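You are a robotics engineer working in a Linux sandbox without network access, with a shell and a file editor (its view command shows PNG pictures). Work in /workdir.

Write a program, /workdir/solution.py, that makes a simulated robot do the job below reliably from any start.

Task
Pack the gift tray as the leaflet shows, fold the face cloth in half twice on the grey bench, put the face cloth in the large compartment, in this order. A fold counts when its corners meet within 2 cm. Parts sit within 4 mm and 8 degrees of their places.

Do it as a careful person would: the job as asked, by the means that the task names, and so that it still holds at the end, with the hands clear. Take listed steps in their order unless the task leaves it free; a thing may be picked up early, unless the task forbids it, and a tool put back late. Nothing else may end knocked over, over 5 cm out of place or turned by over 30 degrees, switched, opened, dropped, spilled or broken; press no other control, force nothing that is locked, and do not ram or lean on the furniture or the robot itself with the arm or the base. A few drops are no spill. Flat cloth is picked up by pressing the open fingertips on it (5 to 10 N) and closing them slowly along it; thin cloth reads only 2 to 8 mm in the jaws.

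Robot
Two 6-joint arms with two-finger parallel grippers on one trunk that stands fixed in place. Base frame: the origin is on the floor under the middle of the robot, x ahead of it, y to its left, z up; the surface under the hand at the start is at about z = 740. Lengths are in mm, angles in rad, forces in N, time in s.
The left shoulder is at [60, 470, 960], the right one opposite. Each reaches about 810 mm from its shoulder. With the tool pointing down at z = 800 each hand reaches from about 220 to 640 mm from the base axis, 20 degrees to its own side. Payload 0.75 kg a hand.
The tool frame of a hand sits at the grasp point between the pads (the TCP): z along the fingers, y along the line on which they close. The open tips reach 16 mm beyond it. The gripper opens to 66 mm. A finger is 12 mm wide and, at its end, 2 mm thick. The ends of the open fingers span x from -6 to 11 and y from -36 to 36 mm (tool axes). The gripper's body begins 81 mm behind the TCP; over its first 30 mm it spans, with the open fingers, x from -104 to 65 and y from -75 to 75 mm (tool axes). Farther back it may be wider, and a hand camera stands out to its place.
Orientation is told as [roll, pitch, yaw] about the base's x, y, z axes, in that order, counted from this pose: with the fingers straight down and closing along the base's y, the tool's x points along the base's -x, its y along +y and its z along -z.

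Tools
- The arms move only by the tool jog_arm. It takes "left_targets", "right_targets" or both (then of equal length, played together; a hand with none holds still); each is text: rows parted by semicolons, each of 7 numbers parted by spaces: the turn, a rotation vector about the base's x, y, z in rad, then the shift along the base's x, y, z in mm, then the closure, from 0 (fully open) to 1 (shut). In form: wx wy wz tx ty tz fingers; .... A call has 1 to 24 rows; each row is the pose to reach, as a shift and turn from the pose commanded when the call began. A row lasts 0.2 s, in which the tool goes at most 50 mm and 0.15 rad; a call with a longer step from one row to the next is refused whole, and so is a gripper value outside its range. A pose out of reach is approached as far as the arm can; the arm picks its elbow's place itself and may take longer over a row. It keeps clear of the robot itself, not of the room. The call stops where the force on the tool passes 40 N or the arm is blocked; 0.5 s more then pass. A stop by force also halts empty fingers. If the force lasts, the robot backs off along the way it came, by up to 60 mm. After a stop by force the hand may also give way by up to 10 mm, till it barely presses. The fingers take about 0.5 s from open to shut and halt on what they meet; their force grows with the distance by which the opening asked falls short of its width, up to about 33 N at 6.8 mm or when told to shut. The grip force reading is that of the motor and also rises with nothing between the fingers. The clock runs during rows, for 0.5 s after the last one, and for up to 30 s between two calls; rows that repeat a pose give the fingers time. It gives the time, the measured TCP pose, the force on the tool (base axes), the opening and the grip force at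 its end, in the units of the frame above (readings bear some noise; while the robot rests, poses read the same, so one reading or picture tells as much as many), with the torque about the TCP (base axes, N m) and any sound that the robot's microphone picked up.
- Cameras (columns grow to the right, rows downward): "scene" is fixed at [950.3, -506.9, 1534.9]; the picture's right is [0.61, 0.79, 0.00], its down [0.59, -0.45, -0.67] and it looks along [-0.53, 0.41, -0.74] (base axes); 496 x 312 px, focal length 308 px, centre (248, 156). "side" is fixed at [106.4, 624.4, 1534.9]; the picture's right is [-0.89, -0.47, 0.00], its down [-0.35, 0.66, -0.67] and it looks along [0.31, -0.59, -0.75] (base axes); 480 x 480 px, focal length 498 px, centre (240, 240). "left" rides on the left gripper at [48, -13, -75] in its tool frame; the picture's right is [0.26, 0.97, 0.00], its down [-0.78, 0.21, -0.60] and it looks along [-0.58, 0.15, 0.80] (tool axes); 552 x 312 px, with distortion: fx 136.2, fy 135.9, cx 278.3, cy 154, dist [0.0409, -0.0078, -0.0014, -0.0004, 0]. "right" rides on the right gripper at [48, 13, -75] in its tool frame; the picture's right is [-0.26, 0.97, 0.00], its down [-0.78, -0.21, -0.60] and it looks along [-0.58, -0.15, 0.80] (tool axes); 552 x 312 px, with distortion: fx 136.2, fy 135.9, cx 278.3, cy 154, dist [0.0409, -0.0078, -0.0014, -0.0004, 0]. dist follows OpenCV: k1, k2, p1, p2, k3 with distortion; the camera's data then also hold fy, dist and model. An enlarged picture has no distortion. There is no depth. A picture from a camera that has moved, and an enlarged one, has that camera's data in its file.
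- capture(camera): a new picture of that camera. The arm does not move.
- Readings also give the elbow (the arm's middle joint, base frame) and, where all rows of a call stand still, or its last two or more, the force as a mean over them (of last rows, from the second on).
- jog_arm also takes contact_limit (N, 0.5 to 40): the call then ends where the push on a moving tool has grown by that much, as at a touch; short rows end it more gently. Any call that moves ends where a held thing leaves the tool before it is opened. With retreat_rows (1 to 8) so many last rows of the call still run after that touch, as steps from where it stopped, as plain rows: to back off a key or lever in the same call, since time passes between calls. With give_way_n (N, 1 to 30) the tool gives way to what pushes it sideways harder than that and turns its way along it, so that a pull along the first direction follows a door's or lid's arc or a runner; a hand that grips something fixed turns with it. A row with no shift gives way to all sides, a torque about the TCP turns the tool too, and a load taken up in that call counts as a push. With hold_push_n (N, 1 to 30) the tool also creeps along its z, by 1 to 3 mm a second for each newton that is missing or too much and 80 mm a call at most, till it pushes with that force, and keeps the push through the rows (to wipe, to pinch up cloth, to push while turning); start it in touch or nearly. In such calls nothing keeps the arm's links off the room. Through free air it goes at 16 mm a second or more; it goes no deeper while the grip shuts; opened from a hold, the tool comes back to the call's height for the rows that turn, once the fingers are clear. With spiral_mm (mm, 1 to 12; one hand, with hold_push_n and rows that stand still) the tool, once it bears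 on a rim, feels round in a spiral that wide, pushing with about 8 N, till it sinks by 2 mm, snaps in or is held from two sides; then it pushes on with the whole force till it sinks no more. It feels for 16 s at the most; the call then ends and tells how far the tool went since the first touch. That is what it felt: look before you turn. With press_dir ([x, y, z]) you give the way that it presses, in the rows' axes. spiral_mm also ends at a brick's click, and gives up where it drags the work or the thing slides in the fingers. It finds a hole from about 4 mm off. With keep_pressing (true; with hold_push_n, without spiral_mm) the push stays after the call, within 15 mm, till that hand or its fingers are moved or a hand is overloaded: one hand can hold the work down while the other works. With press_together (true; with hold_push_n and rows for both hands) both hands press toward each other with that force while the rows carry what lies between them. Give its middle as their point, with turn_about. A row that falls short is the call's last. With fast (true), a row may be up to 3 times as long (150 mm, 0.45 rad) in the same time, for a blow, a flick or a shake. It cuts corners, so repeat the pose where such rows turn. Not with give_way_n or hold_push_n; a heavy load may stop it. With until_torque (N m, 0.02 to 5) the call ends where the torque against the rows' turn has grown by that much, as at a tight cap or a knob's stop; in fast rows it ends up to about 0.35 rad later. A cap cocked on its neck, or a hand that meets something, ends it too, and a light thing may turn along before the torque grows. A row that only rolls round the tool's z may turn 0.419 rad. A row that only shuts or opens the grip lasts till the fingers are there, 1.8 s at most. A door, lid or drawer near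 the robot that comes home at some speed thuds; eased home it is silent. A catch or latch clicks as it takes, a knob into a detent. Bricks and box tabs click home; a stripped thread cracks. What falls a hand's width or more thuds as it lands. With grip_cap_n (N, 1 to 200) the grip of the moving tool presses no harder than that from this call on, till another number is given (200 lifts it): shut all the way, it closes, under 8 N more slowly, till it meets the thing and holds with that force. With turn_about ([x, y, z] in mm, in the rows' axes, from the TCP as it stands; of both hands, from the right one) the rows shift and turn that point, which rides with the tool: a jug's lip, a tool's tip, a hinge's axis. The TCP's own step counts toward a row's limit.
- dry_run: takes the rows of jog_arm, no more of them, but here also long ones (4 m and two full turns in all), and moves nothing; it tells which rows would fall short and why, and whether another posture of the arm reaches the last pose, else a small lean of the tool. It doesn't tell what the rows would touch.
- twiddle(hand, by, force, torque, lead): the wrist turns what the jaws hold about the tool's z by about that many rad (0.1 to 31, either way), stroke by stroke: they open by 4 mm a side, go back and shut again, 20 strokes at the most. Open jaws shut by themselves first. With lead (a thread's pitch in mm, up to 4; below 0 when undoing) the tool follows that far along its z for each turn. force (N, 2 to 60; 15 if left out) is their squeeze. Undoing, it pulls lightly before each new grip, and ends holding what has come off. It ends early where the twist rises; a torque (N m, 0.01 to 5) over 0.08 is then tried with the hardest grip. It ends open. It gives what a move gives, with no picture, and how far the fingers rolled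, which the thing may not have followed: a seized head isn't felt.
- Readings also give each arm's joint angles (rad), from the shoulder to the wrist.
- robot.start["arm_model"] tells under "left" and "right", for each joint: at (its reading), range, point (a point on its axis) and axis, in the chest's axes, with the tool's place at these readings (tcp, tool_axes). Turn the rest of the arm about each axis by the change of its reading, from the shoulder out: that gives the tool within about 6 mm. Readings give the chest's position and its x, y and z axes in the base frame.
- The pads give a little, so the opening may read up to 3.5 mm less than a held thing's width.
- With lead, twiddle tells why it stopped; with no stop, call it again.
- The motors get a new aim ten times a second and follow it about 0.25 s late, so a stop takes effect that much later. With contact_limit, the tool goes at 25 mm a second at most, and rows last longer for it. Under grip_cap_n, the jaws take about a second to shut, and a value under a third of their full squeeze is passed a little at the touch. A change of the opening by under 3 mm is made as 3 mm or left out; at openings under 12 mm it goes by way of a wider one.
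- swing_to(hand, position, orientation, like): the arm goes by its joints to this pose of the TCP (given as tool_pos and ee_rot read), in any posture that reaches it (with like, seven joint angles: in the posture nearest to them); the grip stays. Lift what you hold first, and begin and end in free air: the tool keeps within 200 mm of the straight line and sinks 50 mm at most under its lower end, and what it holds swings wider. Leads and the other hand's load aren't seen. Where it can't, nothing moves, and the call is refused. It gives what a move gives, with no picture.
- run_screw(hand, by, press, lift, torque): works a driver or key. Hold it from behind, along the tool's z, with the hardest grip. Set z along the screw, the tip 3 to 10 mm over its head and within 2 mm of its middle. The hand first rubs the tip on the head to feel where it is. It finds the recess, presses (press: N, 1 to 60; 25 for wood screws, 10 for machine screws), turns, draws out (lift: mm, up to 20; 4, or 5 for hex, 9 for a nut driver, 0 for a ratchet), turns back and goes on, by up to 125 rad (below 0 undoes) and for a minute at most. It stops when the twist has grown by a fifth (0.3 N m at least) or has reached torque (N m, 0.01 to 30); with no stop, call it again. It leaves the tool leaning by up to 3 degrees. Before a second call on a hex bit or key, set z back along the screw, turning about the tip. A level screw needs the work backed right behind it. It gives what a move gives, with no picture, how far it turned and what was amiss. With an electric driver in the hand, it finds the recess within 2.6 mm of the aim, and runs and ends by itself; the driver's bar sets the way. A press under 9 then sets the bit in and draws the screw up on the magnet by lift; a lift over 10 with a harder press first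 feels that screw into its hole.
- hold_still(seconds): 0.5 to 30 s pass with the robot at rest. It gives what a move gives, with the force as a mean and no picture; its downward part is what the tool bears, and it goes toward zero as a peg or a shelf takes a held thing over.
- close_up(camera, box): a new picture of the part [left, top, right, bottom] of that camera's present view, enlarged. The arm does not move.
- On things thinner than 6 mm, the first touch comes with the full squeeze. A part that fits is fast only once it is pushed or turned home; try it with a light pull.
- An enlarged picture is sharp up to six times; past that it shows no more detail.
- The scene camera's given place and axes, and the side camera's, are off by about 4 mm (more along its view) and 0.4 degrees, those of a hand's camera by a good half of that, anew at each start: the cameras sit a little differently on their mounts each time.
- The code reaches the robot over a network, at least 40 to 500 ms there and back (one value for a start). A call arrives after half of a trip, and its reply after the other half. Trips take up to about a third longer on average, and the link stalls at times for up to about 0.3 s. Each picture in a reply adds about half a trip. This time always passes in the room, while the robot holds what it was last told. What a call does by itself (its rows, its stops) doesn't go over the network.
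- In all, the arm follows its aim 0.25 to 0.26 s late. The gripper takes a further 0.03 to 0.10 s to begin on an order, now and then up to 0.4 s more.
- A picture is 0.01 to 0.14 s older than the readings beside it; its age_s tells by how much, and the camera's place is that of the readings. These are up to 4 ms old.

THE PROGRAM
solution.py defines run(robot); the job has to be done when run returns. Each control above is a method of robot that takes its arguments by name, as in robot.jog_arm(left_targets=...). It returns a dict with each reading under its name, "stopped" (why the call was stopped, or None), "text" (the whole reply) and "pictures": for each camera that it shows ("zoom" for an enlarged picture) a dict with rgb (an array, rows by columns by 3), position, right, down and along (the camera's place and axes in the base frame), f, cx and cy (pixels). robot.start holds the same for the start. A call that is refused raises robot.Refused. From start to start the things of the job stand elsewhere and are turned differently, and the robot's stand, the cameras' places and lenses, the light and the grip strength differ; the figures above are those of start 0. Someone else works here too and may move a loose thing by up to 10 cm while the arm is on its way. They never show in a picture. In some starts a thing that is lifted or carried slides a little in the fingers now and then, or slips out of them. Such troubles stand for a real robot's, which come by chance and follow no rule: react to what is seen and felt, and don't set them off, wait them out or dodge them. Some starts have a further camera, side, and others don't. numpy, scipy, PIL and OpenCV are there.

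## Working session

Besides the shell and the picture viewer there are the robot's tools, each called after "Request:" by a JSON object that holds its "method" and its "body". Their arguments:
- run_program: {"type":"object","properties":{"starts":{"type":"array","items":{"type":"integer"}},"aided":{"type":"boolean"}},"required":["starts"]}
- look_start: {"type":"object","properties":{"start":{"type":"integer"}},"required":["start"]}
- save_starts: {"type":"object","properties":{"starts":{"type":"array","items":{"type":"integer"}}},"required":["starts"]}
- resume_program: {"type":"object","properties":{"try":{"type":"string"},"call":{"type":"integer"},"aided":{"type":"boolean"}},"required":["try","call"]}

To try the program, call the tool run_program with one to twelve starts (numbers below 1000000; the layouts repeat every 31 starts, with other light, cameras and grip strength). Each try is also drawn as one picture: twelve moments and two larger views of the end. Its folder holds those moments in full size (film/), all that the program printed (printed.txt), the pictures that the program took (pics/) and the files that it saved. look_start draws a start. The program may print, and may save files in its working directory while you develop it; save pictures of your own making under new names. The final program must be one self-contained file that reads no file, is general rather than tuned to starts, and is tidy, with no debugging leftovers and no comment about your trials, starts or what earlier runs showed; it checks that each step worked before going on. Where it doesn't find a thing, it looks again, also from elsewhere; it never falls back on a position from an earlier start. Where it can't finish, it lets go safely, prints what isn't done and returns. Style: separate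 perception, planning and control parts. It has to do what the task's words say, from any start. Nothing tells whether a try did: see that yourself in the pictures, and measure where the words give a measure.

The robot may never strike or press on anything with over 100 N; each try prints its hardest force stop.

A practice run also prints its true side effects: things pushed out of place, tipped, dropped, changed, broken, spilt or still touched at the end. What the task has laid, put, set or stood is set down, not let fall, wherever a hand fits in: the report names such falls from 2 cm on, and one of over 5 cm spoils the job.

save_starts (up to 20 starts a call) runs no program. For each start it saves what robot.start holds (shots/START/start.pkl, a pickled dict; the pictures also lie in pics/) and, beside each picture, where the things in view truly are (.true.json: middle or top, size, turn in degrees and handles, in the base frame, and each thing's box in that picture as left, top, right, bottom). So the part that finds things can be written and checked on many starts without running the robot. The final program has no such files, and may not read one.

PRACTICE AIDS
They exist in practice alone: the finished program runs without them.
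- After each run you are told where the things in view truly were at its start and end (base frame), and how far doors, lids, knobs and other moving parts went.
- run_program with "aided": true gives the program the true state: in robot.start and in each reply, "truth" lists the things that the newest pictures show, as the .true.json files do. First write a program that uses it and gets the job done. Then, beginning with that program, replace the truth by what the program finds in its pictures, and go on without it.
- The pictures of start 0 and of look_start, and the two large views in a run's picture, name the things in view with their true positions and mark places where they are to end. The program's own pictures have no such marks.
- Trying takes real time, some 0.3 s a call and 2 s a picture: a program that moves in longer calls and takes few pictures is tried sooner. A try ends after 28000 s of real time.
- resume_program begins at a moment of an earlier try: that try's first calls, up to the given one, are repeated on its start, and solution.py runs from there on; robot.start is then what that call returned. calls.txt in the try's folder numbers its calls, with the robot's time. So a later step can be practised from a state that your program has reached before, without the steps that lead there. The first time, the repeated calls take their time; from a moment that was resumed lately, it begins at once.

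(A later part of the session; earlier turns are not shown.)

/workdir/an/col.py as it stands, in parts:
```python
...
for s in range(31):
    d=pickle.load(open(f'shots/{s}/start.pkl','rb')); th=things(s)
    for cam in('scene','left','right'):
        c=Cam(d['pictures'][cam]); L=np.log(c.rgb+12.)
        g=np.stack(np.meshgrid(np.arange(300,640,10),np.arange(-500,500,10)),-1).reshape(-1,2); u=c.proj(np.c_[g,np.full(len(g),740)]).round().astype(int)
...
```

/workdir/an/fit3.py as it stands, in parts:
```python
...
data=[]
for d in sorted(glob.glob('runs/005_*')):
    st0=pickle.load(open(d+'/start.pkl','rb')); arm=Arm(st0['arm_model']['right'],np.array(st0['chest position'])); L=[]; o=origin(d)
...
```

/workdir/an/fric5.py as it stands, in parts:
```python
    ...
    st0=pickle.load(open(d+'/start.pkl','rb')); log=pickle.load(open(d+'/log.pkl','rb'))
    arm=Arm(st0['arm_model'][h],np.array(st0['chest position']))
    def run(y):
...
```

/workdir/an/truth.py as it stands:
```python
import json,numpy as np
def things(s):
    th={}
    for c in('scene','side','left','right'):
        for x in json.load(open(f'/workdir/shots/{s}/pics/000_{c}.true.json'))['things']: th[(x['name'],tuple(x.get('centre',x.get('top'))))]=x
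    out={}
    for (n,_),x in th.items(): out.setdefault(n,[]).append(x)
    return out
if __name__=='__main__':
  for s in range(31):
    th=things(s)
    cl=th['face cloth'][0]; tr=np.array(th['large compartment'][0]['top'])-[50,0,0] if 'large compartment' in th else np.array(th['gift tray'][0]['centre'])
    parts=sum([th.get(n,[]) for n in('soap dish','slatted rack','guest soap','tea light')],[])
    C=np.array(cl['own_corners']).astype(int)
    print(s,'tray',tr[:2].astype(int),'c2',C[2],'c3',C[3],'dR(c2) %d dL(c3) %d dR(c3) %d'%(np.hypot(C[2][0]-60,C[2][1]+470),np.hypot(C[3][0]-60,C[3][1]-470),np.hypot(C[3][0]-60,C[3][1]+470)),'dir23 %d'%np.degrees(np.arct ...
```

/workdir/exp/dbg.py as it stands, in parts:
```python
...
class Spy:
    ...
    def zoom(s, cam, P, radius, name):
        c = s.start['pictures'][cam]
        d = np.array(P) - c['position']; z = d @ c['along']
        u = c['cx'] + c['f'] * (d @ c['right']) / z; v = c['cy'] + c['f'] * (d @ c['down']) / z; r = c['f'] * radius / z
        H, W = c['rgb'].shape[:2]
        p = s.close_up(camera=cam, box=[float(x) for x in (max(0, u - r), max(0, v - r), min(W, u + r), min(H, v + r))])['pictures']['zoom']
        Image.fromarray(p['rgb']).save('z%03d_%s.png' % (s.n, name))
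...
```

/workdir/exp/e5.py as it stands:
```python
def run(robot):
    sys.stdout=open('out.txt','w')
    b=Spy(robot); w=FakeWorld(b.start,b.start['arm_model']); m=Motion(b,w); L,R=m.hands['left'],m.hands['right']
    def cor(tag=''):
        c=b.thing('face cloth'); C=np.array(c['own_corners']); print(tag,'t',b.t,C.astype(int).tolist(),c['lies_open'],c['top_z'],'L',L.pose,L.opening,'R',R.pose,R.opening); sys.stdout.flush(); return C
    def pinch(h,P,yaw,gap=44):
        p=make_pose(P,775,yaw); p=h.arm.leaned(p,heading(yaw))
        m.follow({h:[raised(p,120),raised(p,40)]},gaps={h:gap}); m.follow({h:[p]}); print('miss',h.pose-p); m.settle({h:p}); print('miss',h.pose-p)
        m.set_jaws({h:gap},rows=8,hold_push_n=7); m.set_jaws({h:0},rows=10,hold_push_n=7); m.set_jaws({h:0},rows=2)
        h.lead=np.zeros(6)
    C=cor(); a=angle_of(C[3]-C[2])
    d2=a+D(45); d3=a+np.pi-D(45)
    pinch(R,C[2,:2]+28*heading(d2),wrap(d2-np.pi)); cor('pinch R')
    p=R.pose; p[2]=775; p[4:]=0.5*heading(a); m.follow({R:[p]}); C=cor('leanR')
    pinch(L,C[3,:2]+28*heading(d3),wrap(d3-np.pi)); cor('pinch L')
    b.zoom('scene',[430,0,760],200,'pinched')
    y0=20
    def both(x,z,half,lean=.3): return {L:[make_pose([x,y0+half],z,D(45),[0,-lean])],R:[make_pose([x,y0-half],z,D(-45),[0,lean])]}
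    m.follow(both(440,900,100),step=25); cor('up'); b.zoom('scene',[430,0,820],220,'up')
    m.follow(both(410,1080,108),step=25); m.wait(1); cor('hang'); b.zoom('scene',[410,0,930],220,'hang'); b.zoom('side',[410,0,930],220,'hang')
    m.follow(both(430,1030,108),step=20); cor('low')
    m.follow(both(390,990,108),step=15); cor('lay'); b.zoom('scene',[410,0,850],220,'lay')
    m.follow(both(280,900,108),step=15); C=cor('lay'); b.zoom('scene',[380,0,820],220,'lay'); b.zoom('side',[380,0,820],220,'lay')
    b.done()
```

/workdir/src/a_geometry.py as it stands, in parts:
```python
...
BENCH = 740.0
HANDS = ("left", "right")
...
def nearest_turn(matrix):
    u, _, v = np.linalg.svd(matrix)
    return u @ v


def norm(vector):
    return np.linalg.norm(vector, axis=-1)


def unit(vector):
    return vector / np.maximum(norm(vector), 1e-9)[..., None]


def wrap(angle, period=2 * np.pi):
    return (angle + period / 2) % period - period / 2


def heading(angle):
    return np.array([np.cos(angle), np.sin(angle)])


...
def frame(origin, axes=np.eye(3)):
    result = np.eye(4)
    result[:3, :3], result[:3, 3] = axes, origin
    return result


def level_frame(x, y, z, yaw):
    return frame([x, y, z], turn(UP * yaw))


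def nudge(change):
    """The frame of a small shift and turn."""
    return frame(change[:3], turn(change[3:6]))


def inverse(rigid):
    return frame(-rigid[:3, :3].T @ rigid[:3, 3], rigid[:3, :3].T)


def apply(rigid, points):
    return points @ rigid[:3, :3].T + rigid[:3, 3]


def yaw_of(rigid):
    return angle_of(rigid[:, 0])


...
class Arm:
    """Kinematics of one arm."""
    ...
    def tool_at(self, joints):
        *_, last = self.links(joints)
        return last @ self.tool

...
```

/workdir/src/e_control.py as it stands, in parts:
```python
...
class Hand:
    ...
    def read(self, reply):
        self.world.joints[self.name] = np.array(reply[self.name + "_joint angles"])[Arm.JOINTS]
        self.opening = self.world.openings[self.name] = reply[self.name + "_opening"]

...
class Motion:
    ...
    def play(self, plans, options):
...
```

View /workdir/tmp/m.png

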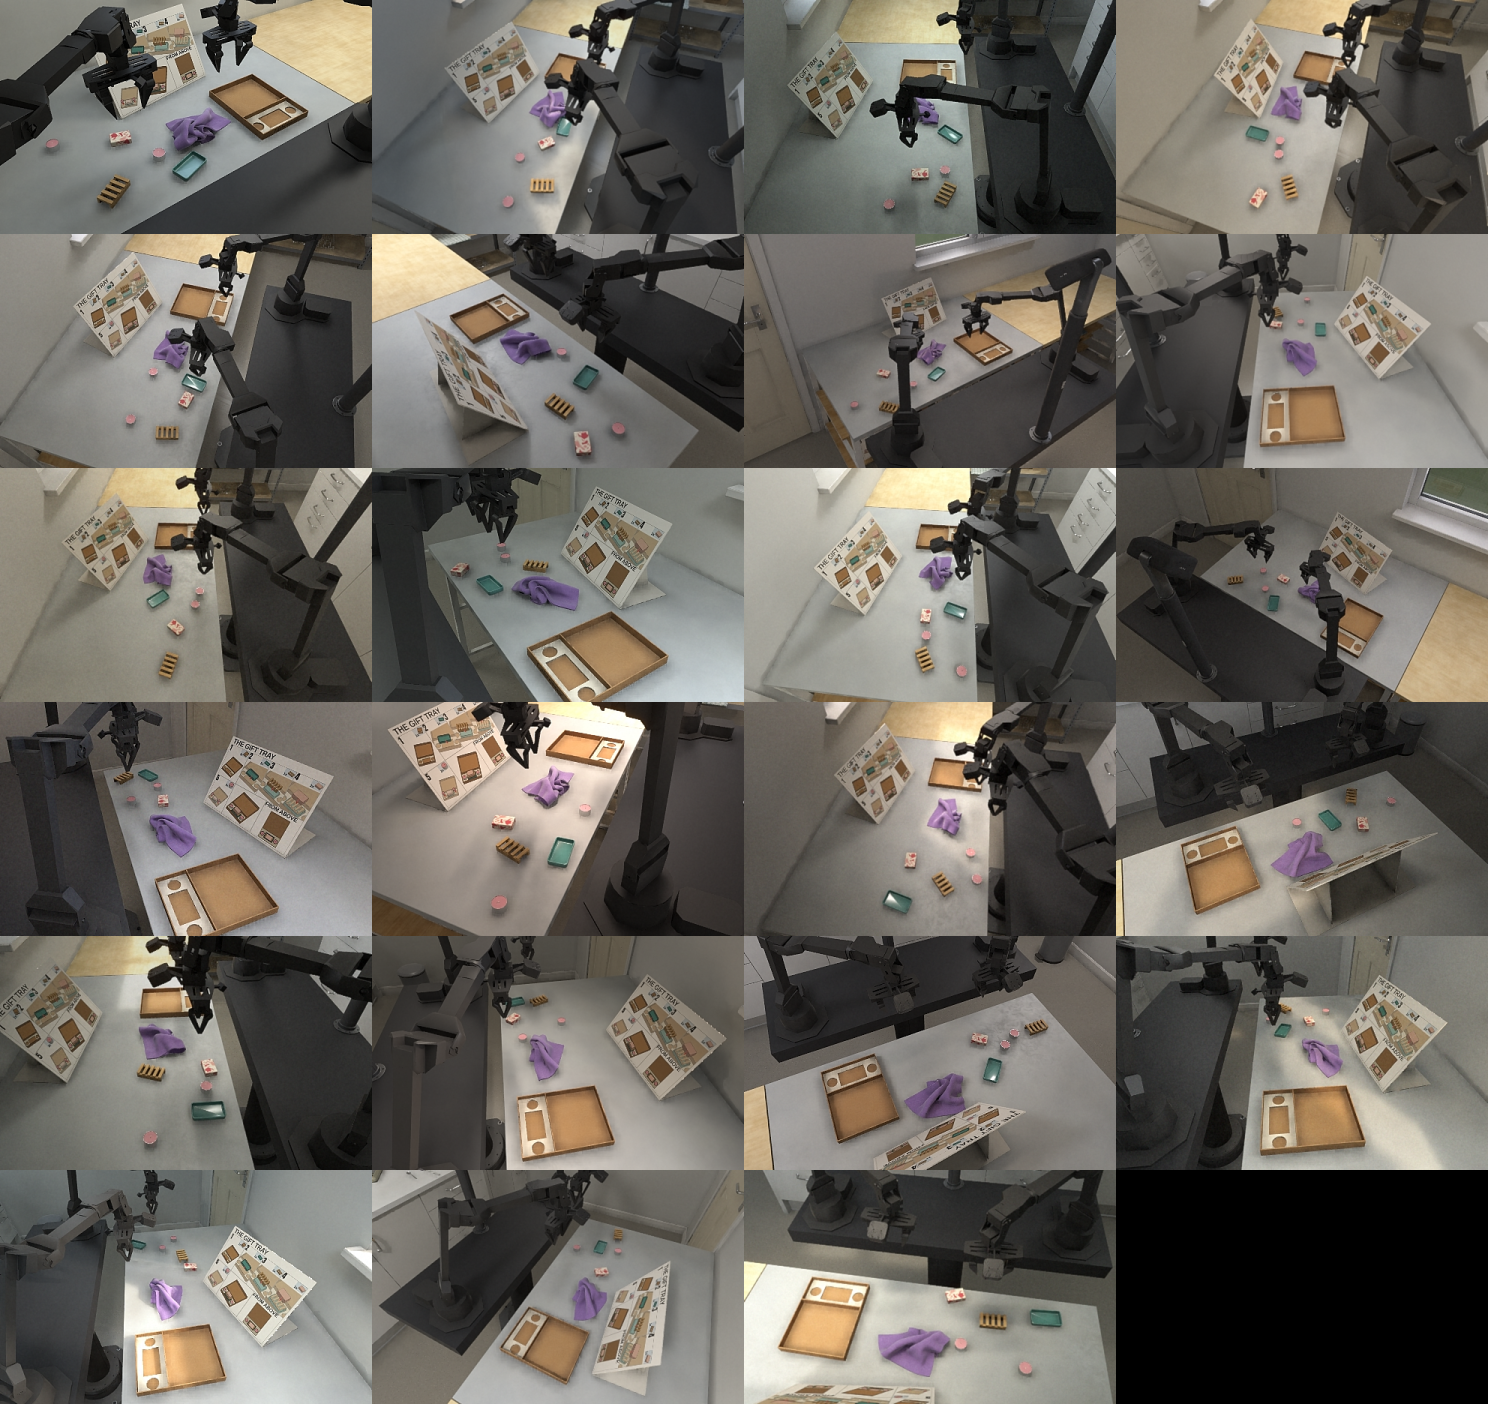

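```bash
cd /workdir; cat > src/b_models.py <<'E'


# ================================================================= the things' shapes

def block(x, y, z):
    """Corners of the box with these three ranges."""
    return np.array(list(itertools.product(x, y, z)), float)


def ring(radius, z, centre=(0.0, 0.0), count=32):
    return np.array([[*(centre + radius * heading(a)), z] for a in np.arange(count) * 2 * np.pi / count])


def rounded_block(length, width, height, corner, bevel):
    """Points of a box on z = 0 with round upright edges and bevelled level ones."""
    centres = itertools.product((corner - length / 2, length / 2 - corner), (corner - width / 2, width / 2 - corner))
    levels = ((0, bevel), (bevel, 0), (height - bevel, 0), (height, bevel))
    points = np.vstack([ring(corner - inset, z, centre, 16) for centre in centres for z, inset in levels])
    return points[ConvexHull(points).vertices]


class Shape:
    """Convex pieces, and the mix of log red, green and blue that is higher inside them than around them."""

    def __init__(self, name, size, pieces, contrast, colour=None, hollows=()):
        self.name, self.size, self.pieces = name, np.array(size, float), pieces
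        self.contrast, self.colour, self.hollows = np.array(contrast), colour, hollows


def finger_pieces(gap):
    """The ends of both fingers, in the tool's frame."""
    finger = np.array([[-0.5, 0, 16], [10.5, 0, 16], [-0.5, 2, 16], [10.5, 2, 16],
                       [-7.5, 0, -16], [17, 0, -16], [-7.5, 13, -16], [17, 13, -16]])
    return [(finger + [0, gap / 2, 0]) * [1, side, 1] for side in (1, -1)]


INSERT_TOP, TRAY_FLOOR, WELLS_X, WELLS_Y = 12.0, 4.0, -93.0, 79.0
LARGE_COMPARTMENT = np.array([50.0, 0.0, TRAY_FLOOR])
TRAY_WALLS = [block((-145, -141), (-110, 110), (0, 28)), block((-45, -41), (-110, 110), (0, 28)),
              block((-145, 145), (-110, -106), (0, 28)), block((-145, 145), (106, 110), (0, 28))]
TRAY = Shape("gift tray", (290, 220, 28), [block((-145, 145), (-110, 110), (0, 28))], (0.4, 0, -1), "brown",
             [block((WELLS_X - 30.2, WELLS_X + 30.2), (-52.2, 52.2), [INSERT_TOP]),
              ring(20.2, INSERT_TOP, (WELLS_X, WELLS_Y)), ring(20.2, INSERT_TOP, (WELLS_X, -WELLS_Y))])
DISH = Shape("soap dish", (102, 58, 18), [rounded_block(102, 58, 18, 7, 1)], (-1, 1, 0), "teal")
RACK = Shape("slatted rack", (88, 48, 23),
             [block((-44, 44), (16 * side, 24 * side), (0, 16.5)) for side in (1, -1)]
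             + [block((x - 4.5, x + 4.5), (-24, 24), (16.5, 23)) for x in np.linspace(-39.5, 39.5, 5)],
             (1, 0, -1), "brown")
SOAP = Shape("guest soap", (66, 44, 22), [rounded_block(66, 44, 22, 3, 1.5)], (1.2, -0.7, 0.5), "pink")
LIGHT = Shape("tea light", (38, 38, 20), [ring(18.2, 19.5)], (1, -1, 0), "pink")
FINGERS = Shape("fingers", (0, 0, 0), [], (-0.3, -0.3, -0.3))
E
cat > src/c_perception.py <<'E'


# ====================================================================== perception

class View:
    """An undistorted picture with its camera's data."""

    def __init__(self, camera, picture, joints=None, opening=None):
        self.camera, self.joints, self.opening = camera, joints, opening
        self.read_frame = camera_frame(picture)
        self.focal, self.centre = picture["f"], np.array([picture["cx"], picture["cy"]]) - 0.5
        self.rgb = cv2.GaussianBlur(picture["rgb"].astype(np.float32), (0, 0), 0.7)
        self.log = np.log(self.rgb + 12)
        tint = np.ptp(self.log, axis=2)
        level = self.log.mean(axis=2)
        self.white = np.median(self.log[(tint < max(0.16, np.percentile(tint, 3))) & (level > 4.3)]
                               if ((tint < 0.16) & (level > 4.3)).mean() > 0.03 else np.full((1, 3), 5.0), axis=0)
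        dark = (level < min(self.white.mean() - 0.62, 4.35)) & (tint < 0.2)
        self.robot = cv2.dilate(cv2.morphologyEx(dark.astype(np.uint8), cv2.MORPH_OPEN, np.ones((5, 5))),
                                np.ones((5, 5)))

    def pixels(self, points):
        """Where points in the camera's axes show."""
        return self.centre + self.focal * points[..., :2] / np.maximum(points[..., 2:], 1.0)

    def sample(self, image, pixels):
        """The image at these pixels; NaN outside it."""
        maps = pixels.astype(np.float32)
        return cv2.remap(image.astype(np.float32), maps[..., 0], maps[..., 1], cv2.INTER_LINEAR,
                         borderMode=cv2.BORDER_CONSTANT, borderValue=(np.nan,) * 4)

    def coloured(self, colour):
        """Mask of the pixels of a colour class."""
        log = cv2.GaussianBlur(self.log, (0, 0), 0.7) - self.white
        red, blue, level = log[..., 0] - log[..., 1], log[..., 2] - log[..., 1], log.mean(axis=2)
        mask = {"teal": (red < -0.13) & (blue > -0.2) & (blue < 0.1),
                "brown": (red - blue > 0.24) & (red > 0.06) & (blue < -0.11) & (blue < -0.6 * red),
                "pink": (red > 0.11) & (blue > -0.4 * red - 0.05) & (blue < 0.55 * red),
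                "purple": (blue > 0.14) & (red > 0.06) & (blue > 0.9 * red)}[colour]
        return mask & (level > -1.45)


def camera_frame(picture):
    return frame(picture["position"], nearest_turn(np.array([picture[k] for k in ("right", "down", "along")]).T))


class Plan:
    """A map of the bench as seen from above."""

    def __init__(self, low, high, cell):
        self.low, self.cell = np.array(low, float), cell
        self.places = np.stack(np.meshgrid(*(np.arange(a, b, cell) for a, b in zip(low, high))), axis=-1)

    def drawn(self, view, camera, image, z):
        """The image laid on the level z; NaN where the view does not reach."""
        points = np.concatenate([self.places, np.full(self.places.shape[:2] + (1,), z)], axis=-1)
        return view.sample(image, view.pixels(apply(inverse(camera), points)).clip(-9, 9999))

    def disc(self, diameter):
        return cv2.getStructuringElement(cv2.MORPH_ELLIPSE, (int(diameter / self.cell) | 1,) * 2)

    def outlines(self, mask):
        """The outlines of the mask's patches, the largest first."""
        found = cv2.findContours(mask.astype(np.uint8), cv2.RETR_EXTERNAL, cv2.CHAIN_APPROX_NONE)[0]
        return [self.low + self.cell * c[:, 0] for c in sorted(found, key=cv2.contourArea, reverse=True)]


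def bounding_rectangle(outline):
    """Centre, length, width and the direction of the length."""
    centre, (first, second), degrees = cv2.minAreaRect(outline.astype(np.float32))
    return np.array(centre), max(first, second), min(first, second), np.radians(degrees + 90 * (second > first))


def sightings(view, camera, shape, low, high):
    """Patches in an area that look like the shape, as (misfit, place, yaw), the likeliest first."""
    plan = Plan(low, high, 1.5)
    z = BENCH + (shape.pieces[0][0, 2] if shape is LIGHT else 0.6 * shape.size[2])
    mask = (plan.drawn(view, camera, view.coloured(shape.colour), z) > 0.5).astype(np.uint8)
    mask = cv2.morphologyEx(mask, cv2.MORPH_CLOSE, plan.disc(18 if shape in (RACK, SOAP, TRAY) else 6))
    result = []
    for outline in plan.outlines(cv2.morphologyEx(mask, cv2.MORPH_OPEN, plan.disc(6))):
        place, length, width, yaw = bounding_rectangle(outline)
        smear = np.zeros(2)
        if shape is not LIGHT:
            slant = (place - camera[:2, 3]) / (camera[2, 3] - z) * shape.size[2]
            smear = 0.8 * abs(np.array([heading(yaw) @ slant, heading(yaw + np.pi / 2) @ slant]))
        misfit = norm(np.log((np.array([length, width]) + 1.5) / (shape.size[:2] + smear)))
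        if misfit < 0.45:
            result.append((misfit, place, yaw))
    return sorted(result, key=lambda sighting: sighting[0])


def flat_outline(piece, to_camera):
    """The piece's corners that make its outline, in order, and where they lie in the picture plane."""
    points = apply(to_camera, piece)
    flat = points[:, :2] / np.maximum(points[:, 2:], 1.0)
    order = cv2.convexHull((flat * 1000).astype(np.float32), returnPoints=False)[:, 0]
    return piece[order], flat[order]


def covered(flat_points, outline, margin=0.0):
    """Which points of the picture plane lie within a convex outline."""
    sides = unit(np.roll(outline, -1, axis=0) - outline)
    offsets = flat_points[:, None] - outline
    return (sides[:, 0] * offsets[..., 1] - sides[:, 1] * offsets[..., 0] > -margin).all(axis=1)


def rim_points(piece, to_camera, spacing):
    """Points along the piece's outline, with their places and outward normals in the picture plane."""
    corners, flat = flat_outline(piece, to_camera)
    following = np.roll(corners, -1, axis=0)
    lengths = np.maximum(norm(following - corners), 1e-6)
    ends = np.cumsum(lengths)
    along = np.arange(spacing / 2, ends[-1], spacing)
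    side = np.searchsorted(ends, along)
    points = following[side] + (corners - following)[side] * ((ends[side] - along) / lengths[side])[:, None]
    tangents = unit(np.roll(flat, -1, axis=0) - flat)[side]
    seen = apply(to_camera, points)
    ahead = seen[:, 2] > 15
    return points[ahead], seen[ahead, :2] / seen[ahead, 2:], (tangents[:, ::-1] * [1, -1])[ahead]


def visible_rims(view, shape, to_camera, screens):
    """Points of the shape's outline that nothing hides, with their outward normals in the picture."""
    pieces = finger_pieces(view.opening) if shape is FINGERS else shape.pieces
    outlines = [flat_outline(piece, to_camera)[1] for piece in pieces]
    pixel = 1 / view.focal
    groups = []
    for k, piece in enumerate(pieces):
        points, flat, normals = rim_points(piece, to_camera, 1.2 if shape is FINGERS else shape.size[1] / 30)
        free = points[:, 2] > -12 if shape is FINGERS else np.ones(len(points), bool)
        for other in outlines[:k] + outlines[k + 1:]:
            free &= ~covered(flat + 3 * pixel * normals, other, 1.5 * pixel)
        groups.append((points[free], flat[free], normals[free]))
    for piece in shape.hollows:
        points, flat, normals = rim_points(piece, to_camera, 3.0)
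        free = np.ones(len(points), bool)
        for wall in TRAY_WALLS:
            free &= ~covered(flat, flat_outline(wall, to_camera)[1], 4 * pixel)
        groups.append((points[free], flat[free], normals[free]))
    points, flat, normals = (np.concatenate(column) for column in zip(*groups))
    pixels = view.centre + view.focal * flat
    free = ((pixels > 6) & (pixels < np.array(view.robot.shape[::-1]) - 7)).all(axis=1)
    for screen in screens:
        free &= ~covered(flat, screen, 4 * pixel)
    if shape is not FINGERS:
        free[free] = view.robot[tuple(pixels[free].round().astype(int).T[::-1])] == 0
    return points[free], pixels[free], normals[free]


def find_edges(view, shape, pixels, normals, reach):
    """How far along each normal the shape's edge lies, in pixels; NaN where none shows."""
    offsets = np.arange(-np.ceil(reach) - 5, np.ceil(reach) + 5.1, 0.5)
    lines = pixels[:, None] + offsets[:, None] * normals[:, None]
    profile = view.sample(view.log @ shape.contrast, lines)
    if shape is not FINGERS:
        profile[~(view.sample(view.robot, lines) < 0.5)] = np.nan
    smooth = ndimage.uniform_filter1d(np.nan_to_num(profile), 4, axis=1) + 0 * profile
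    steps = np.nan_to_num(smooth[:, 6:-14] + smooth[:, 7:-13] - smooth[:, 14:-6] - smooth[:, 15:-5]) / 2
    middles = offsets[10:-10]
    best = np.argmax(steps * np.exp(-0.5 * (middles / reach) ** 2), axis=1)
    rows = np.arange(len(pixels))
    colours = np.nan_to_num(view.sample(view.rgb, lines))[rows[:, None], best[:, None] + np.arange(4, 17)]
    across = colours[:, :2].mean(axis=1) - colours[:, -2:].mean(axis=1)
    slopes = np.einsum("nkc,nc->nk", -np.diff(colours, axis=1), across)
    slopes = np.maximum(slopes - 0.3 * slopes.max(axis=1, keepdims=True), 0) + 1e-9
    fine = slopes @ np.arange(-2.75, 3, 0.5) / slopes.sum(axis=1)
    return np.where(steps[rows, best] > 0.07, middles[best] + fine, np.nan)


class Belief:
    """A Gaussian over named blocks of small corrections."""

    def __init__(self):
        self.blocks, self.mean, self.spread = {}, np.zeros(0), np.zeros((0, 0))

    def fade(self, name, keep, deviations):
        """Keeps a share of what is known of a block and adds fresh doubt."""
        if name not in self.blocks:
            self.blocks[name] = len(self.mean) + np.arange(len(deviations))
            self.mean = np.pad(self.mean, (0, len(deviations)))
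            self.spread = np.pad(self.spread, (0, len(deviations)))
        index = self.blocks[name]
        self.mean[index] *= keep
        self.spread[index] *= keep
        self.spread[:, index] *= keep
        self.spread[index, index] += np.square(deviations)


class Thing:
    """A thing's place: in the base frame, or in the tool's frame of the hand that holds it."""

    def __init__(self, shape):
        self.shape, self.base, self.holder = shape, None, None


class World:
    """What is known of the arms' errors and the things' places, and its upkeep from pictures."""

    JOINT_ERROR = np.radians([1.2, 1.0, 1.2, 3.0, 2.0, 2.0])
    JOINT_PLAY = np.radians([0.08, 0.08, 0.1, 0.2, 0.2, 0.2])
    MOUNT_ERROR = [2.5, 2.5, 2.5, 0.003, 0.003, 0.003]

    def __init__(self, start):
        self.arms = {hand: Arm(start["arm_model"][hand], np.array(start["chest position"])) for hand in HANDS}
        self.joints = {hand: np.array(start[hand + "_joint angles"])[Arm.JOINTS] for hand in HANDS}
        self.openings = {hand: start[hand + "_opening"] for hand in HANDS}
        self.mounts = {hand: inverse(self.arms[hand].tool_at(self.joints[hand]))
                       @ camera_frame(start["pictures"][hand]) for hand in HANDS}
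        self.belief = Belief()
        self.belief.fade("scene", 0, [4, 4, 6, 0.007, 0.007, 0.007])
        for hand in HANDS:
            self.belief.fade((hand, "joints"), 0, self.JOINT_ERROR)
            self.belief.fade((hand, "play"), 0, self.JOINT_PLAY)
            self.belief.fade((hand, "mount"), 0, self.MOUNT_ERROR)

    def part(self, name, mean=None):
        return (self.belief.mean if mean is None else mean)[self.belief.blocks[name]]

    def joint_offsets(self, hand, mean=None):
        return self.part((hand, "joints"), mean) + self.part((hand, "play"), mean)

    def arm_moved(self, hand, joints):
        """Takes a new reading; joints that have moved may sit differently in their play."""
        moved = norm(joints - self.joints[hand])
        keep = np.exp(-moved / 0.25)
        self.belief.fade((hand, "play"), keep, self.JOINT_PLAY * np.sqrt(1 - keep ** 2))
        self.belief.fade((hand, "joints"), 1, np.full(6, 0.0012 * np.sqrt(moved)))
        self.joints[hand] = joints

    def tool(self, hand):
        return self.arms[hand].tool_at(self.joints[hand] + self.joint_offsets(hand))

    def camera(self, view, mean=None):
        if view.camera not in HANDS:
            return view.read_frame @ nudge(self.part(view.camera, mean))
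        arm = self.arms[view.camera]
        error = arm.tool_at(view.joints + self.joint_offsets(view.camera, mean)) @ inverse(arm.tool_at(view.joints))
        return error @ view.read_frame @ nudge(self.part((view.camera, "mount"), mean))

    def place_of(self, thing):
        own = thing.base @ nudge(self.part(thing))
        return self.tool(thing.holder) @ own if thing.holder else own

    def put(self, thing, base, deviations, holder=None):
        thing.base, thing.holder = base, holder
        self.belief.fade(thing, 0, deviations)

    def lay(self, thing, place, yaw, doubt, z=BENCH):
        """Notes that the thing lies level at about this place."""
        self.put(thing, level_frame(*place, z, yaw), [doubt, doubt, 0.2, 0.002, 0.002, min(doubt / 60, 0.3)])

    def to_camera(self, view, things, mean):
        """Each thing's frame in the camera's axes."""
        from_base = inverse(self.camera(view, mean))
        result = []
        for thing in things:
            own = np.eye(4) if thing.shape is FINGERS else thing.base @ nudge(self.part(thing, mean))
            if thing.holder or thing.shape is FINGERS:
                result.append(inverse(self.mounts[view.camera] @ nudge(self.part((view.camera, "mount"), mean))) @ own)
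            else:
                result.append(from_base @ own)
        return result

    def fit(self, view, things, reaches, guess=None):
        """Fits the things' outlines, given from front to back, to the picture's edges.

        Returns the new mean and spread and, for each thing, the share of its outline that was found.
        """
        names = [(view.camera, kind) for kind in ("joints", "play", "mount")] if view.camera in HANDS else [view.camera]
        index = np.concatenate([self.belief.blocks[name] for name in names + things if name in self.belief.blocks])
        prior = np.linalg.inv(self.belief.spread)
        mean = self.belief.mean.copy() if guess is None else guess
        for reach in reaches:
            edges = self.edges(view, things, mean, reach)
            found = np.concatenate([~np.isnan(edge[3]) for edge in edges])
            doubt = np.concatenate([edge[4] for edge in edges])
            misses = self.misses(view, things, edges, mean)
            slopes = np.zeros((len(misses), len(mean)))
            for k in index:
                slopes[:, k] = (self.misses(view, things, edges, mean + 1e-5 * np.eye(len(mean))[k]) - misses) / 1e-5
            step = np.zeros(len(mean))
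            for scale in np.maximum([reach, reach / 2, reach / 3, reach / 4], 0.7):
                weights = found / (1 + ((misses + slopes @ step) / scale) ** 2) ** 2 / doubt ** 2
                information = prior + slopes.T * weights @ slopes
                step = np.linalg.solve(information, prior @ (self.belief.mean - mean) - slopes.T @ (weights * misses))
            mean = mean + step
        close = np.split(found & (abs(misses + slopes @ step) < 1.5), np.cumsum([len(e[0]) for e in edges])[:-1])
        return mean, np.linalg.inv(information), [part.sum() / max(len(part), 25) for part in close]

    def edges(self, view, things, mean, reach):
        result, screens = [], []
        for thing, to_camera in zip(things, self.to_camera(view, things, mean)):
            points, pixels, normals = visible_rims(view, thing.shape, to_camera, screens)
            offsets = find_edges(view, thing.shape, pixels, normals, reach) if len(points) else np.zeros(0)
            doubt = np.hypot(0.35, 0.2 * view.focal / apply(to_camera, points)[:, 2]) * np.sqrt(1 + len(points) / 12)
            result.append((points, pixels, normals, offsets, doubt))
            if thing.shape is not FINGERS:
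                body = np.vstack([ring(19, 0), ring(19, 20)] if thing.shape is LIGHT else thing.shape.pieces)
                screens.append(flat_outline(body, to_camera)[1])
        return result

    def misses(self, view, things, edges, mean):
        return np.concatenate([((view.pixels(apply(to_camera, points)) - pixels) * normals).sum(axis=1)
                               - np.nan_to_num(offsets) for to_camera, (points, pixels, normals, offsets, _)
                               in zip(self.to_camera(view, things, mean), edges)])

    def update(self, view, things, reach, guess=None, least=0.5):
        """Takes the fit in if every thing was found in it."""
        reaches = [*np.geomspace(max(reach, 3.0), 3.0, int(2.2 * np.log(max(reach, 3.0) / 3)) + 2), 2.5]
        mean, spread, shares = self.fit(view, things, reaches, guess)
        if min(shares) < least:
            return False
        self.belief.mean, self.belief.spread = mean, (spread + spread.T) / 2
        return True
E
cat > an/lib.py <<'E'
import glob,pickle,sys,json
exec(''.join(open('/workdir/src/'+f).read() for f in('a_geometry.py','b_models.py','c_perception.py')))
sys.path.insert(0,'/workdir/an')
from truth import things as truth_of
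from scipy.optimize import least_squares
np.set_printoptions(precision=2,suppress=True,linewidth=200)
def undist(p,k=1.0):
    if p.get('dist') is None: return p
    K=np.array([[p['f'],0,p['cx']-.5],[0,p['fy'],p['cy']-.5],[0,0,1]]); K2=K.copy(); K2[1,1]=K2[0,0]; K2[:2]*=k
    m=cv2.initUndistortRectifyMap(K,np.array(p['dist']),None,K2,(int(552*k),int(312*k)),cv2.CV_32FC1)
    return {**p,'rgb':cv2.remap(p['rgb'],*m,cv2.INTER_CUBIC),'f':K2[0,0],'cx':K2[0,2]+.5,'cy':K2[1,2]+.5,'dist':None}
def draw(w,view,ths,mean=None,k=2,reach=2.5):
    im=cv2.resize((255*(view.rgb/255).clip(0,1)**.7).astype(np.uint8),None,fx=k,fy=k,interpolation=cv2.INTER_CUBIC)
    for P,u,n,o,_ in w.edges(view,ths,w.belief.mean if mean is None else mean,reach):
        for a,b in zip(u,o): cv2.circle(im,(int((a[0]*k+k/2-.5)*8),int((a[1]*k+k/2-.5)*8)),9,(0,255,0) if abs(b)<1 else (255,255,0) if abs(b)<1.5 else (255,0,0),-1,cv2.LINE_AA,3)
    return im
def save(ims,cols,f='/workdir/tmp/m.png'):
    h=max(i.shape[0] for i in ims); w=max(i.shape[1] for i in ims); ims=[np.pad(i,((0,h-i.shape[0]),(0,w-i.shape[1]),(0,0))) for i in ims]; ims+=[ims[0]*0]*(-len(ims)%cols)
    cv2.imwrite(f,np.vstack([np.hstack(ims[i:i+cols]) for i in range(0,len(ims),cols)])[...,::-1])
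E
cat > an/fing2.py <<'E'
exec(open('an/lib.py').read())
F=Thing(FINGERS); data=[]
par=np.array([-0.5,10.5,-7.5,17,13,16,0])
def finger_pieces(gap):
    a,b,c,d,e,z,y=par
    finger=np.array([[a,0,z],[b,0,z],[a,2,z],[b,2,z],[c,0,-16],[d,0,-16],[c,e,-16],[d,e,-16]])
    return [(finger+[0,gap/2+y,0])*[1,s,1] for s in(1,-1)]
V=[]
for s in range(31):
    d=pickle.load(open(f'shots/{s}/start.pkl','rb')); w=World(d)
    for h in HANDS: V.append((s,h,w,View(h,undist(d['pictures'][h],1.5),w.joints[h],65.9)))
for it in range(5):
    E=[];M=[];Q=[]
    for s,h,w,v in V:
        m,_,q=w.fit(v,[F],[12,8,5,3,2.5]); M.append(w.part((h,'mount'),m)); Q.append(q[0])
        E.append((m,w.edges(v,[F],m,4)[0]))
    M=np.array(M); print(par,'q',np.percentile(Q,[0,10,50]),'mean',M.mean(0)[:3],'sd',M.std(0)[:3])
    def res(y):
        global par
        par=np.r_[y[:5],16,0]; out=[]
        for i,((s,h,w,v),(m,(P,u,n,o,_))) in enumerate(zip(V,E)):
            T=inverse(w.mounts[h]@nudge(w.part((h,'mount'),m)+np.r_[y[5+3*i:8+3*i],0,0,0])); ok=~np.isnan(o); q=u[ok]+n[ok]*o[ok,None]; dist=[]
            for pc in finger_pieces(65.9):
                O=v.centre+v.focal*flat_outline(pc,T)[1]; sd=unit(np.roll(O,-1,0)-O); off=q[:,None]-O
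                dist.append((-(sd[:,0]*off[...,1]-sd[:,1]*off[...,0])).max(1))
            out.append(np.min(dist,0)/3); out.append((M[i,:3]+y[5+3*i:8+3*i])/2.5)
        return np.concatenate(out)
    y0=np.r_[par[:5],np.zeros(3*len(V))]; r0=res(y0)
    sp=np.zeros((len(r0),len(y0)),bool); sp[:,:5]=1; k=0
    for i,(m,e) in enumerate(E): n=(~np.isnan(e[3])).sum()+3; sp[k:k+n,5+3*i:8+3*i]=1; k+=n
    r=least_squares(res,y0,jac_sparsity=sp,loss='soft_l1',f_scale=.3,diff_step=None,max_nfev=15); res(r.x)
save([draw(w,v,[F],E[i][0],2)[280:560,520:1160] for i,(s,h,w,v) in list(enumerate(V))[:12]],3)
E
time python3 an/fing2.py
```

```text
[-0.5 10.5 -7.5 17.  13.  16.   0. ] q [0.76 0.78 0.82] mean [-0.15 -2.14  1.52] sd [1.58 1.4  1.95]
[-1.29  8.34 -7.01 15.42 13.97 16.    0.  ] q [0.87 0.93 0.97] mean [-0.16 -0.25  0.79] sd [1.53 1.41 2.34]
[-1.32  8.29 -7.06 15.43 13.82 16.    0.  ] q [0.87 0.93 0.97] mean [-0.16 -0.22  0.8 ] sd [1.52 1.41 2.35]
[-1.36  8.28 -7.06 15.43 13.82 16.    0.  ] q [0.87 0.93 0.97] mean [-0.16 -0.23  0.84] sd [1.52 1.41 2.35]
[-1.35  8.29 -7.06 15.43 13.82 16.    0.  ] q [0.87 0.93 0.97] mean [-0.16 -0.23  0.83] sd [1.52 1.41 2.35]
real	0m20.113s
user	0m18.966s
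sys	0m0.886s
```

View /workdir/tmp/m.png

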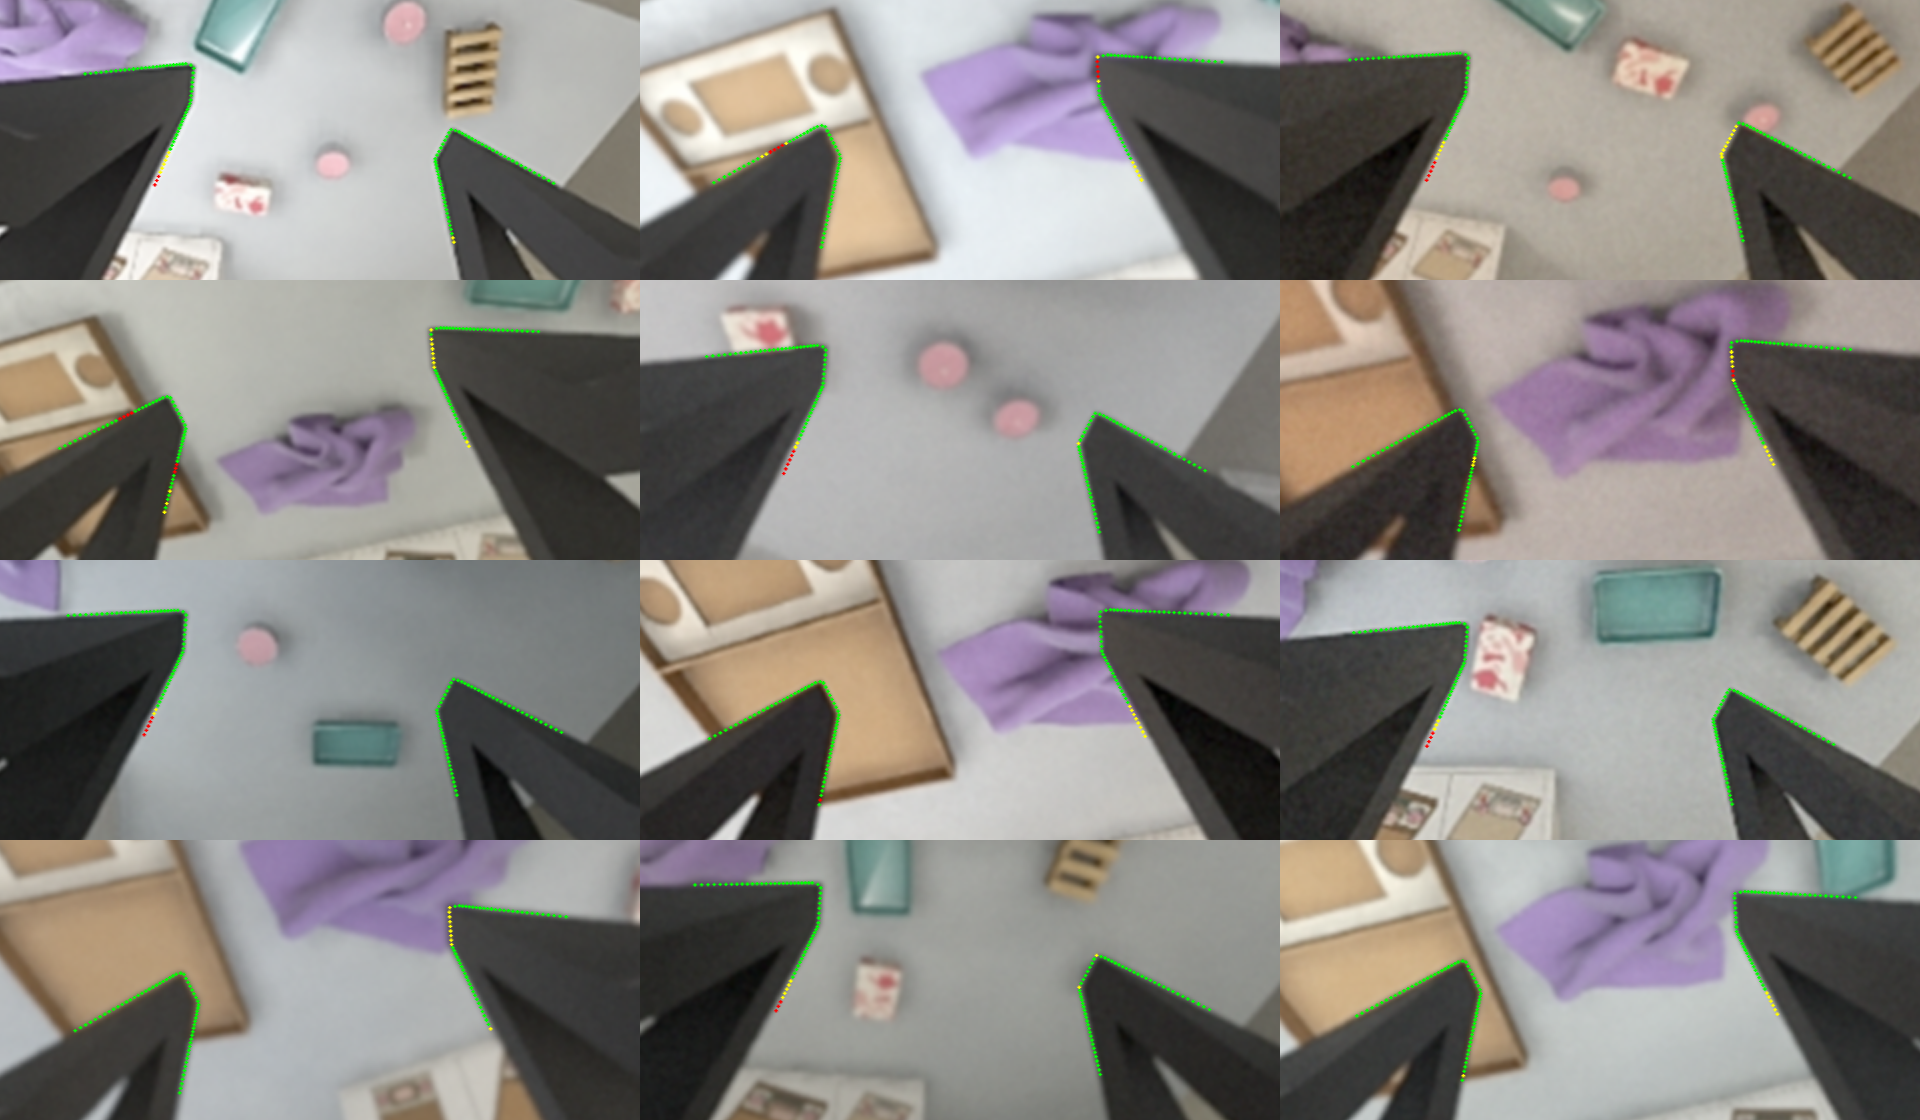

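```bash
cd /workdir; python3 - <<'E'
s=open('an/fing2.py').read()
s=s.replace("par=np.array([-0.5,10.5,-7.5,17,13,16,0])","par=np.array([-1.3,8.3,-7,15.4,13.8,0,0])").replace("a,b,c,d,e,z,y=par","a,b,c,d,e,y1,y=par; z=16").replace("[c,0,-16],[d,0,-16]","[c,y1,-16],[d,y1,-16]").replace("np.r_[y[:5],16,0]","y[:7].copy()").replace("y[5+3*i:8+3*i]","y[7+3*i:10+3*i]").replace("par[:5]","par").replace("sp[:,:5]","sp[:,:7]").replace("5+3*i:8+3*i","7+3*i:10+3*i")
open('an/fing2.py','w').write(s)
E
python3 an/fing2.py
cat > an/dims.py <<'E'
exec(open('an/lib.py').read())
SH={'soap_dish':DISH,'slatted_rack':RACK,'guest_soap':SOAP,'tea_light':LIGHT}
ims=[]
for d in sorted(glob.glob('runs/005_*')):
    st=pickle.load(open(d+'/start.pkl','rb'))
    for f in sorted(glob.glob(d+'/s*_scene_*.pkl')+glob.glob(d+'/s*_side_*.pkl')):
        k=f.split('_',3)[-1][:-4]
        if k not in SH: continue
        p=pickle.load(open(f,'rb')); w=World(st); v=View('scene',p); sh=SH[k]; t=[x for x in p['truth'] if x['name']==sh.name]
        cam=w.camera(v); t=min(t,key=lambda x:norm(v.pixels(apply(inverse(cam),np.array(x['centre'])))-[248,156]))
        c=np.array(t['centre'][:2]); S=sightings(v,cam,sh,c-100,c+100)
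        if not S: print(f,'none'); continue
        T=Thing(sh); w.lay(T,S[0][1],S[0][2],10)
        m,_,q=w.fit(v,[T],[12,8,5,3,3,2.5]); w.belief.mean=m; P=w.place_of(T)
        print(f[9:],'misfit %.2f'%S[0][0],S[0][1]-c,'%.1f'%np.degrees(wrap(S[0][2]-np.radians(t['yaw']),np.pi)),'fit',P[:2,3]-c,'%.1f'%np.degrees(wrap(yaw_of(P)-np.radians(t['yaw']),np.pi)),'q %.2f'%q[0],'mean off %.2f mm'%(np.nanmedian(w.edges(v,[T],m,3)[0][3])/v.focal*norm(cam[:3,3]-P[:3,3])))
        im=draw(w,v,[T]); u=(2*v.pixels(apply(inverse(cam),P[:3,3]+[0,0,10]))).astype(int); ims.append(im[max(0,u[1]-200):u[1]+200,max(0,u[0]-240):u[0]+240])
save(ims[:16],4)
E
python3 an/dims.py
```

```text
[-1.3  8.3 -7.  15.4 13.8  0.   0. ] q [0.87 0.92 0.97] mean [-0.16 -0.19  0.76] sd [1.52 1.41 2.34]
[ -1.62   8.16 -12.81  14.49  16.67   3.01   0.24] q [0.93 0.96 1.  ] mean [-0.16 -0.01  0.15] sd [1.48 1.42 2.61]
[ -1.61   8.16 -12.93  14.4   16.93   3.08   0.24] q [0.91 0.96 1.  ] mean [-0.16 -0.01  0.16] sd [1.48 1.42 2.61]
[ -1.62   8.16 -12.96  14.38  16.99   3.09   0.24] q [0.91 0.96 1.  ] mean [-0.16 -0.01  0.15] sd [1.48 1.42 2.61]
[ -1.62   8.16 -12.96  14.38  16.99   3.1    0.24] q [0.91 0.96 1.  ] mean [-0.16 -0.01  0.15] sd [1.48 1.42 2.61]
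start15/s049_scene_soap_dish.pkl misfit 0.05 [-1.48 23.22] -0.2 fit [-1.26 25.06] 0.3 q 0.91 mean off -0.03 mm
start15/s050_scene_slatted_rack.pkl misfit 0.18 [-0.25 29.  ] -1.6 fit [-1.95 19.36] 0.3 q 0.99 mean off 0.06 mm
runs/005_start15/s051_scene_guest_soap.pkl none
start15/s052_scene_tea_light.pkl misfit 0.03 [-4.   31.25] 73.0 fit [-5.27 21.24] 73.8 q 0.63 mean off 0.42 mm
start15/s055_side_soap_dish.pkl misfit 0.02 [-11.57  -3.24] 0.3 fit [-11.01   1.78] 0.1 q 0.71 mean off -0.07 mm
runs/005_start15/s056_side_slatted_rack.pkl none
runs/005_start15/s057_side_guest_soap.pkl none
start15/s058_side_tea_light.pkl misfit 0.23 [-9.36  5.29] -52.5 fit [-9.46  3.18] -53.4 q 0.77 mean off 0.13 mm
runs/005_start37/s049_scene_soap_dish.pkl none
runs/005_start37/s050_scene_slatted_rack.pkl none
runs/005_start37/s051_scene_guest_soap.pkl none
start37/s052_scene_tea_light.pkl misfit 0.03 [ 5.   80.75] -42.0 fit [ 3.96 74.96] -41.9 q 0.92 mean off 0.22 mm
start37/s055_side_soap_dish.pkl misfit 0.33 [ 7.18 13.03] 1.6 fit [4.63 7.04] 0.3 q 0.62 mean off 0.01 mm
runs/005_start37/s056_side_slatted_rack.pkl none
runs/005_start37/s057_side_guest_soap.pkl none
start37/s058_side_tea_light.pkl misfit 0.02 [ 8. 74.] -42.0 fit [ 6.51 64.55] -41.5 q 0.88 mean off 0.16 mm
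start4/s049_scene_soap_dish.pkl misfit 0.03 [ -1.51 -18.63] -0.4 fit [-4.25 -0.86] -0.1 q 0.42 mean off -0.34 mm
start4/s050_scene_slatted_rack.pkl misfit 0.04 [ -3.41 -24.14] -0.0 fit [-3.19 -4.87] 0.4 q 0.98 mean off -0.17 mm
start4/s051_scene_guest_soap.pkl misfit 0.02 [ -2.5 -16. ] 1.0 fit [-2.26 -2.47] -0.6 q 0.61 mean off -0.46 mm
start4/s052_scene_tea_light.pkl misfit 0.06 [ -1.75 -10.  ] 61.0 fit [ -1.29 -18.18] 63.1 q 0.94 mean off 0.10 mm
start4/s055_side_soap_dish.pkl misfit 0.01 [-1.92  2.97] -0.4 fit [-5.72 -3.41] -0.5 q 0.84 mean off -0.07 mm
start4/s056_side_slatted_rack.pkl misfit 0.04 [-1.08  4.56] -0.1 fit [-3.62  1.33] -0.6 q 0.77 mean off -0.06 mm
start4/s057_side_guest_soap.pkl misfit 0.02 [-1.75  5.75] 1.0 fit [-5.61 -2.68] -0.4 q 0.68 mean off -0.23 mm
start4/s058_side_tea_light.pkl misfit 0.02 [-4.  2.] 61.0 fit [-3.39  2.76] 61.2 q 0.52 mean off 0.36 mm
```

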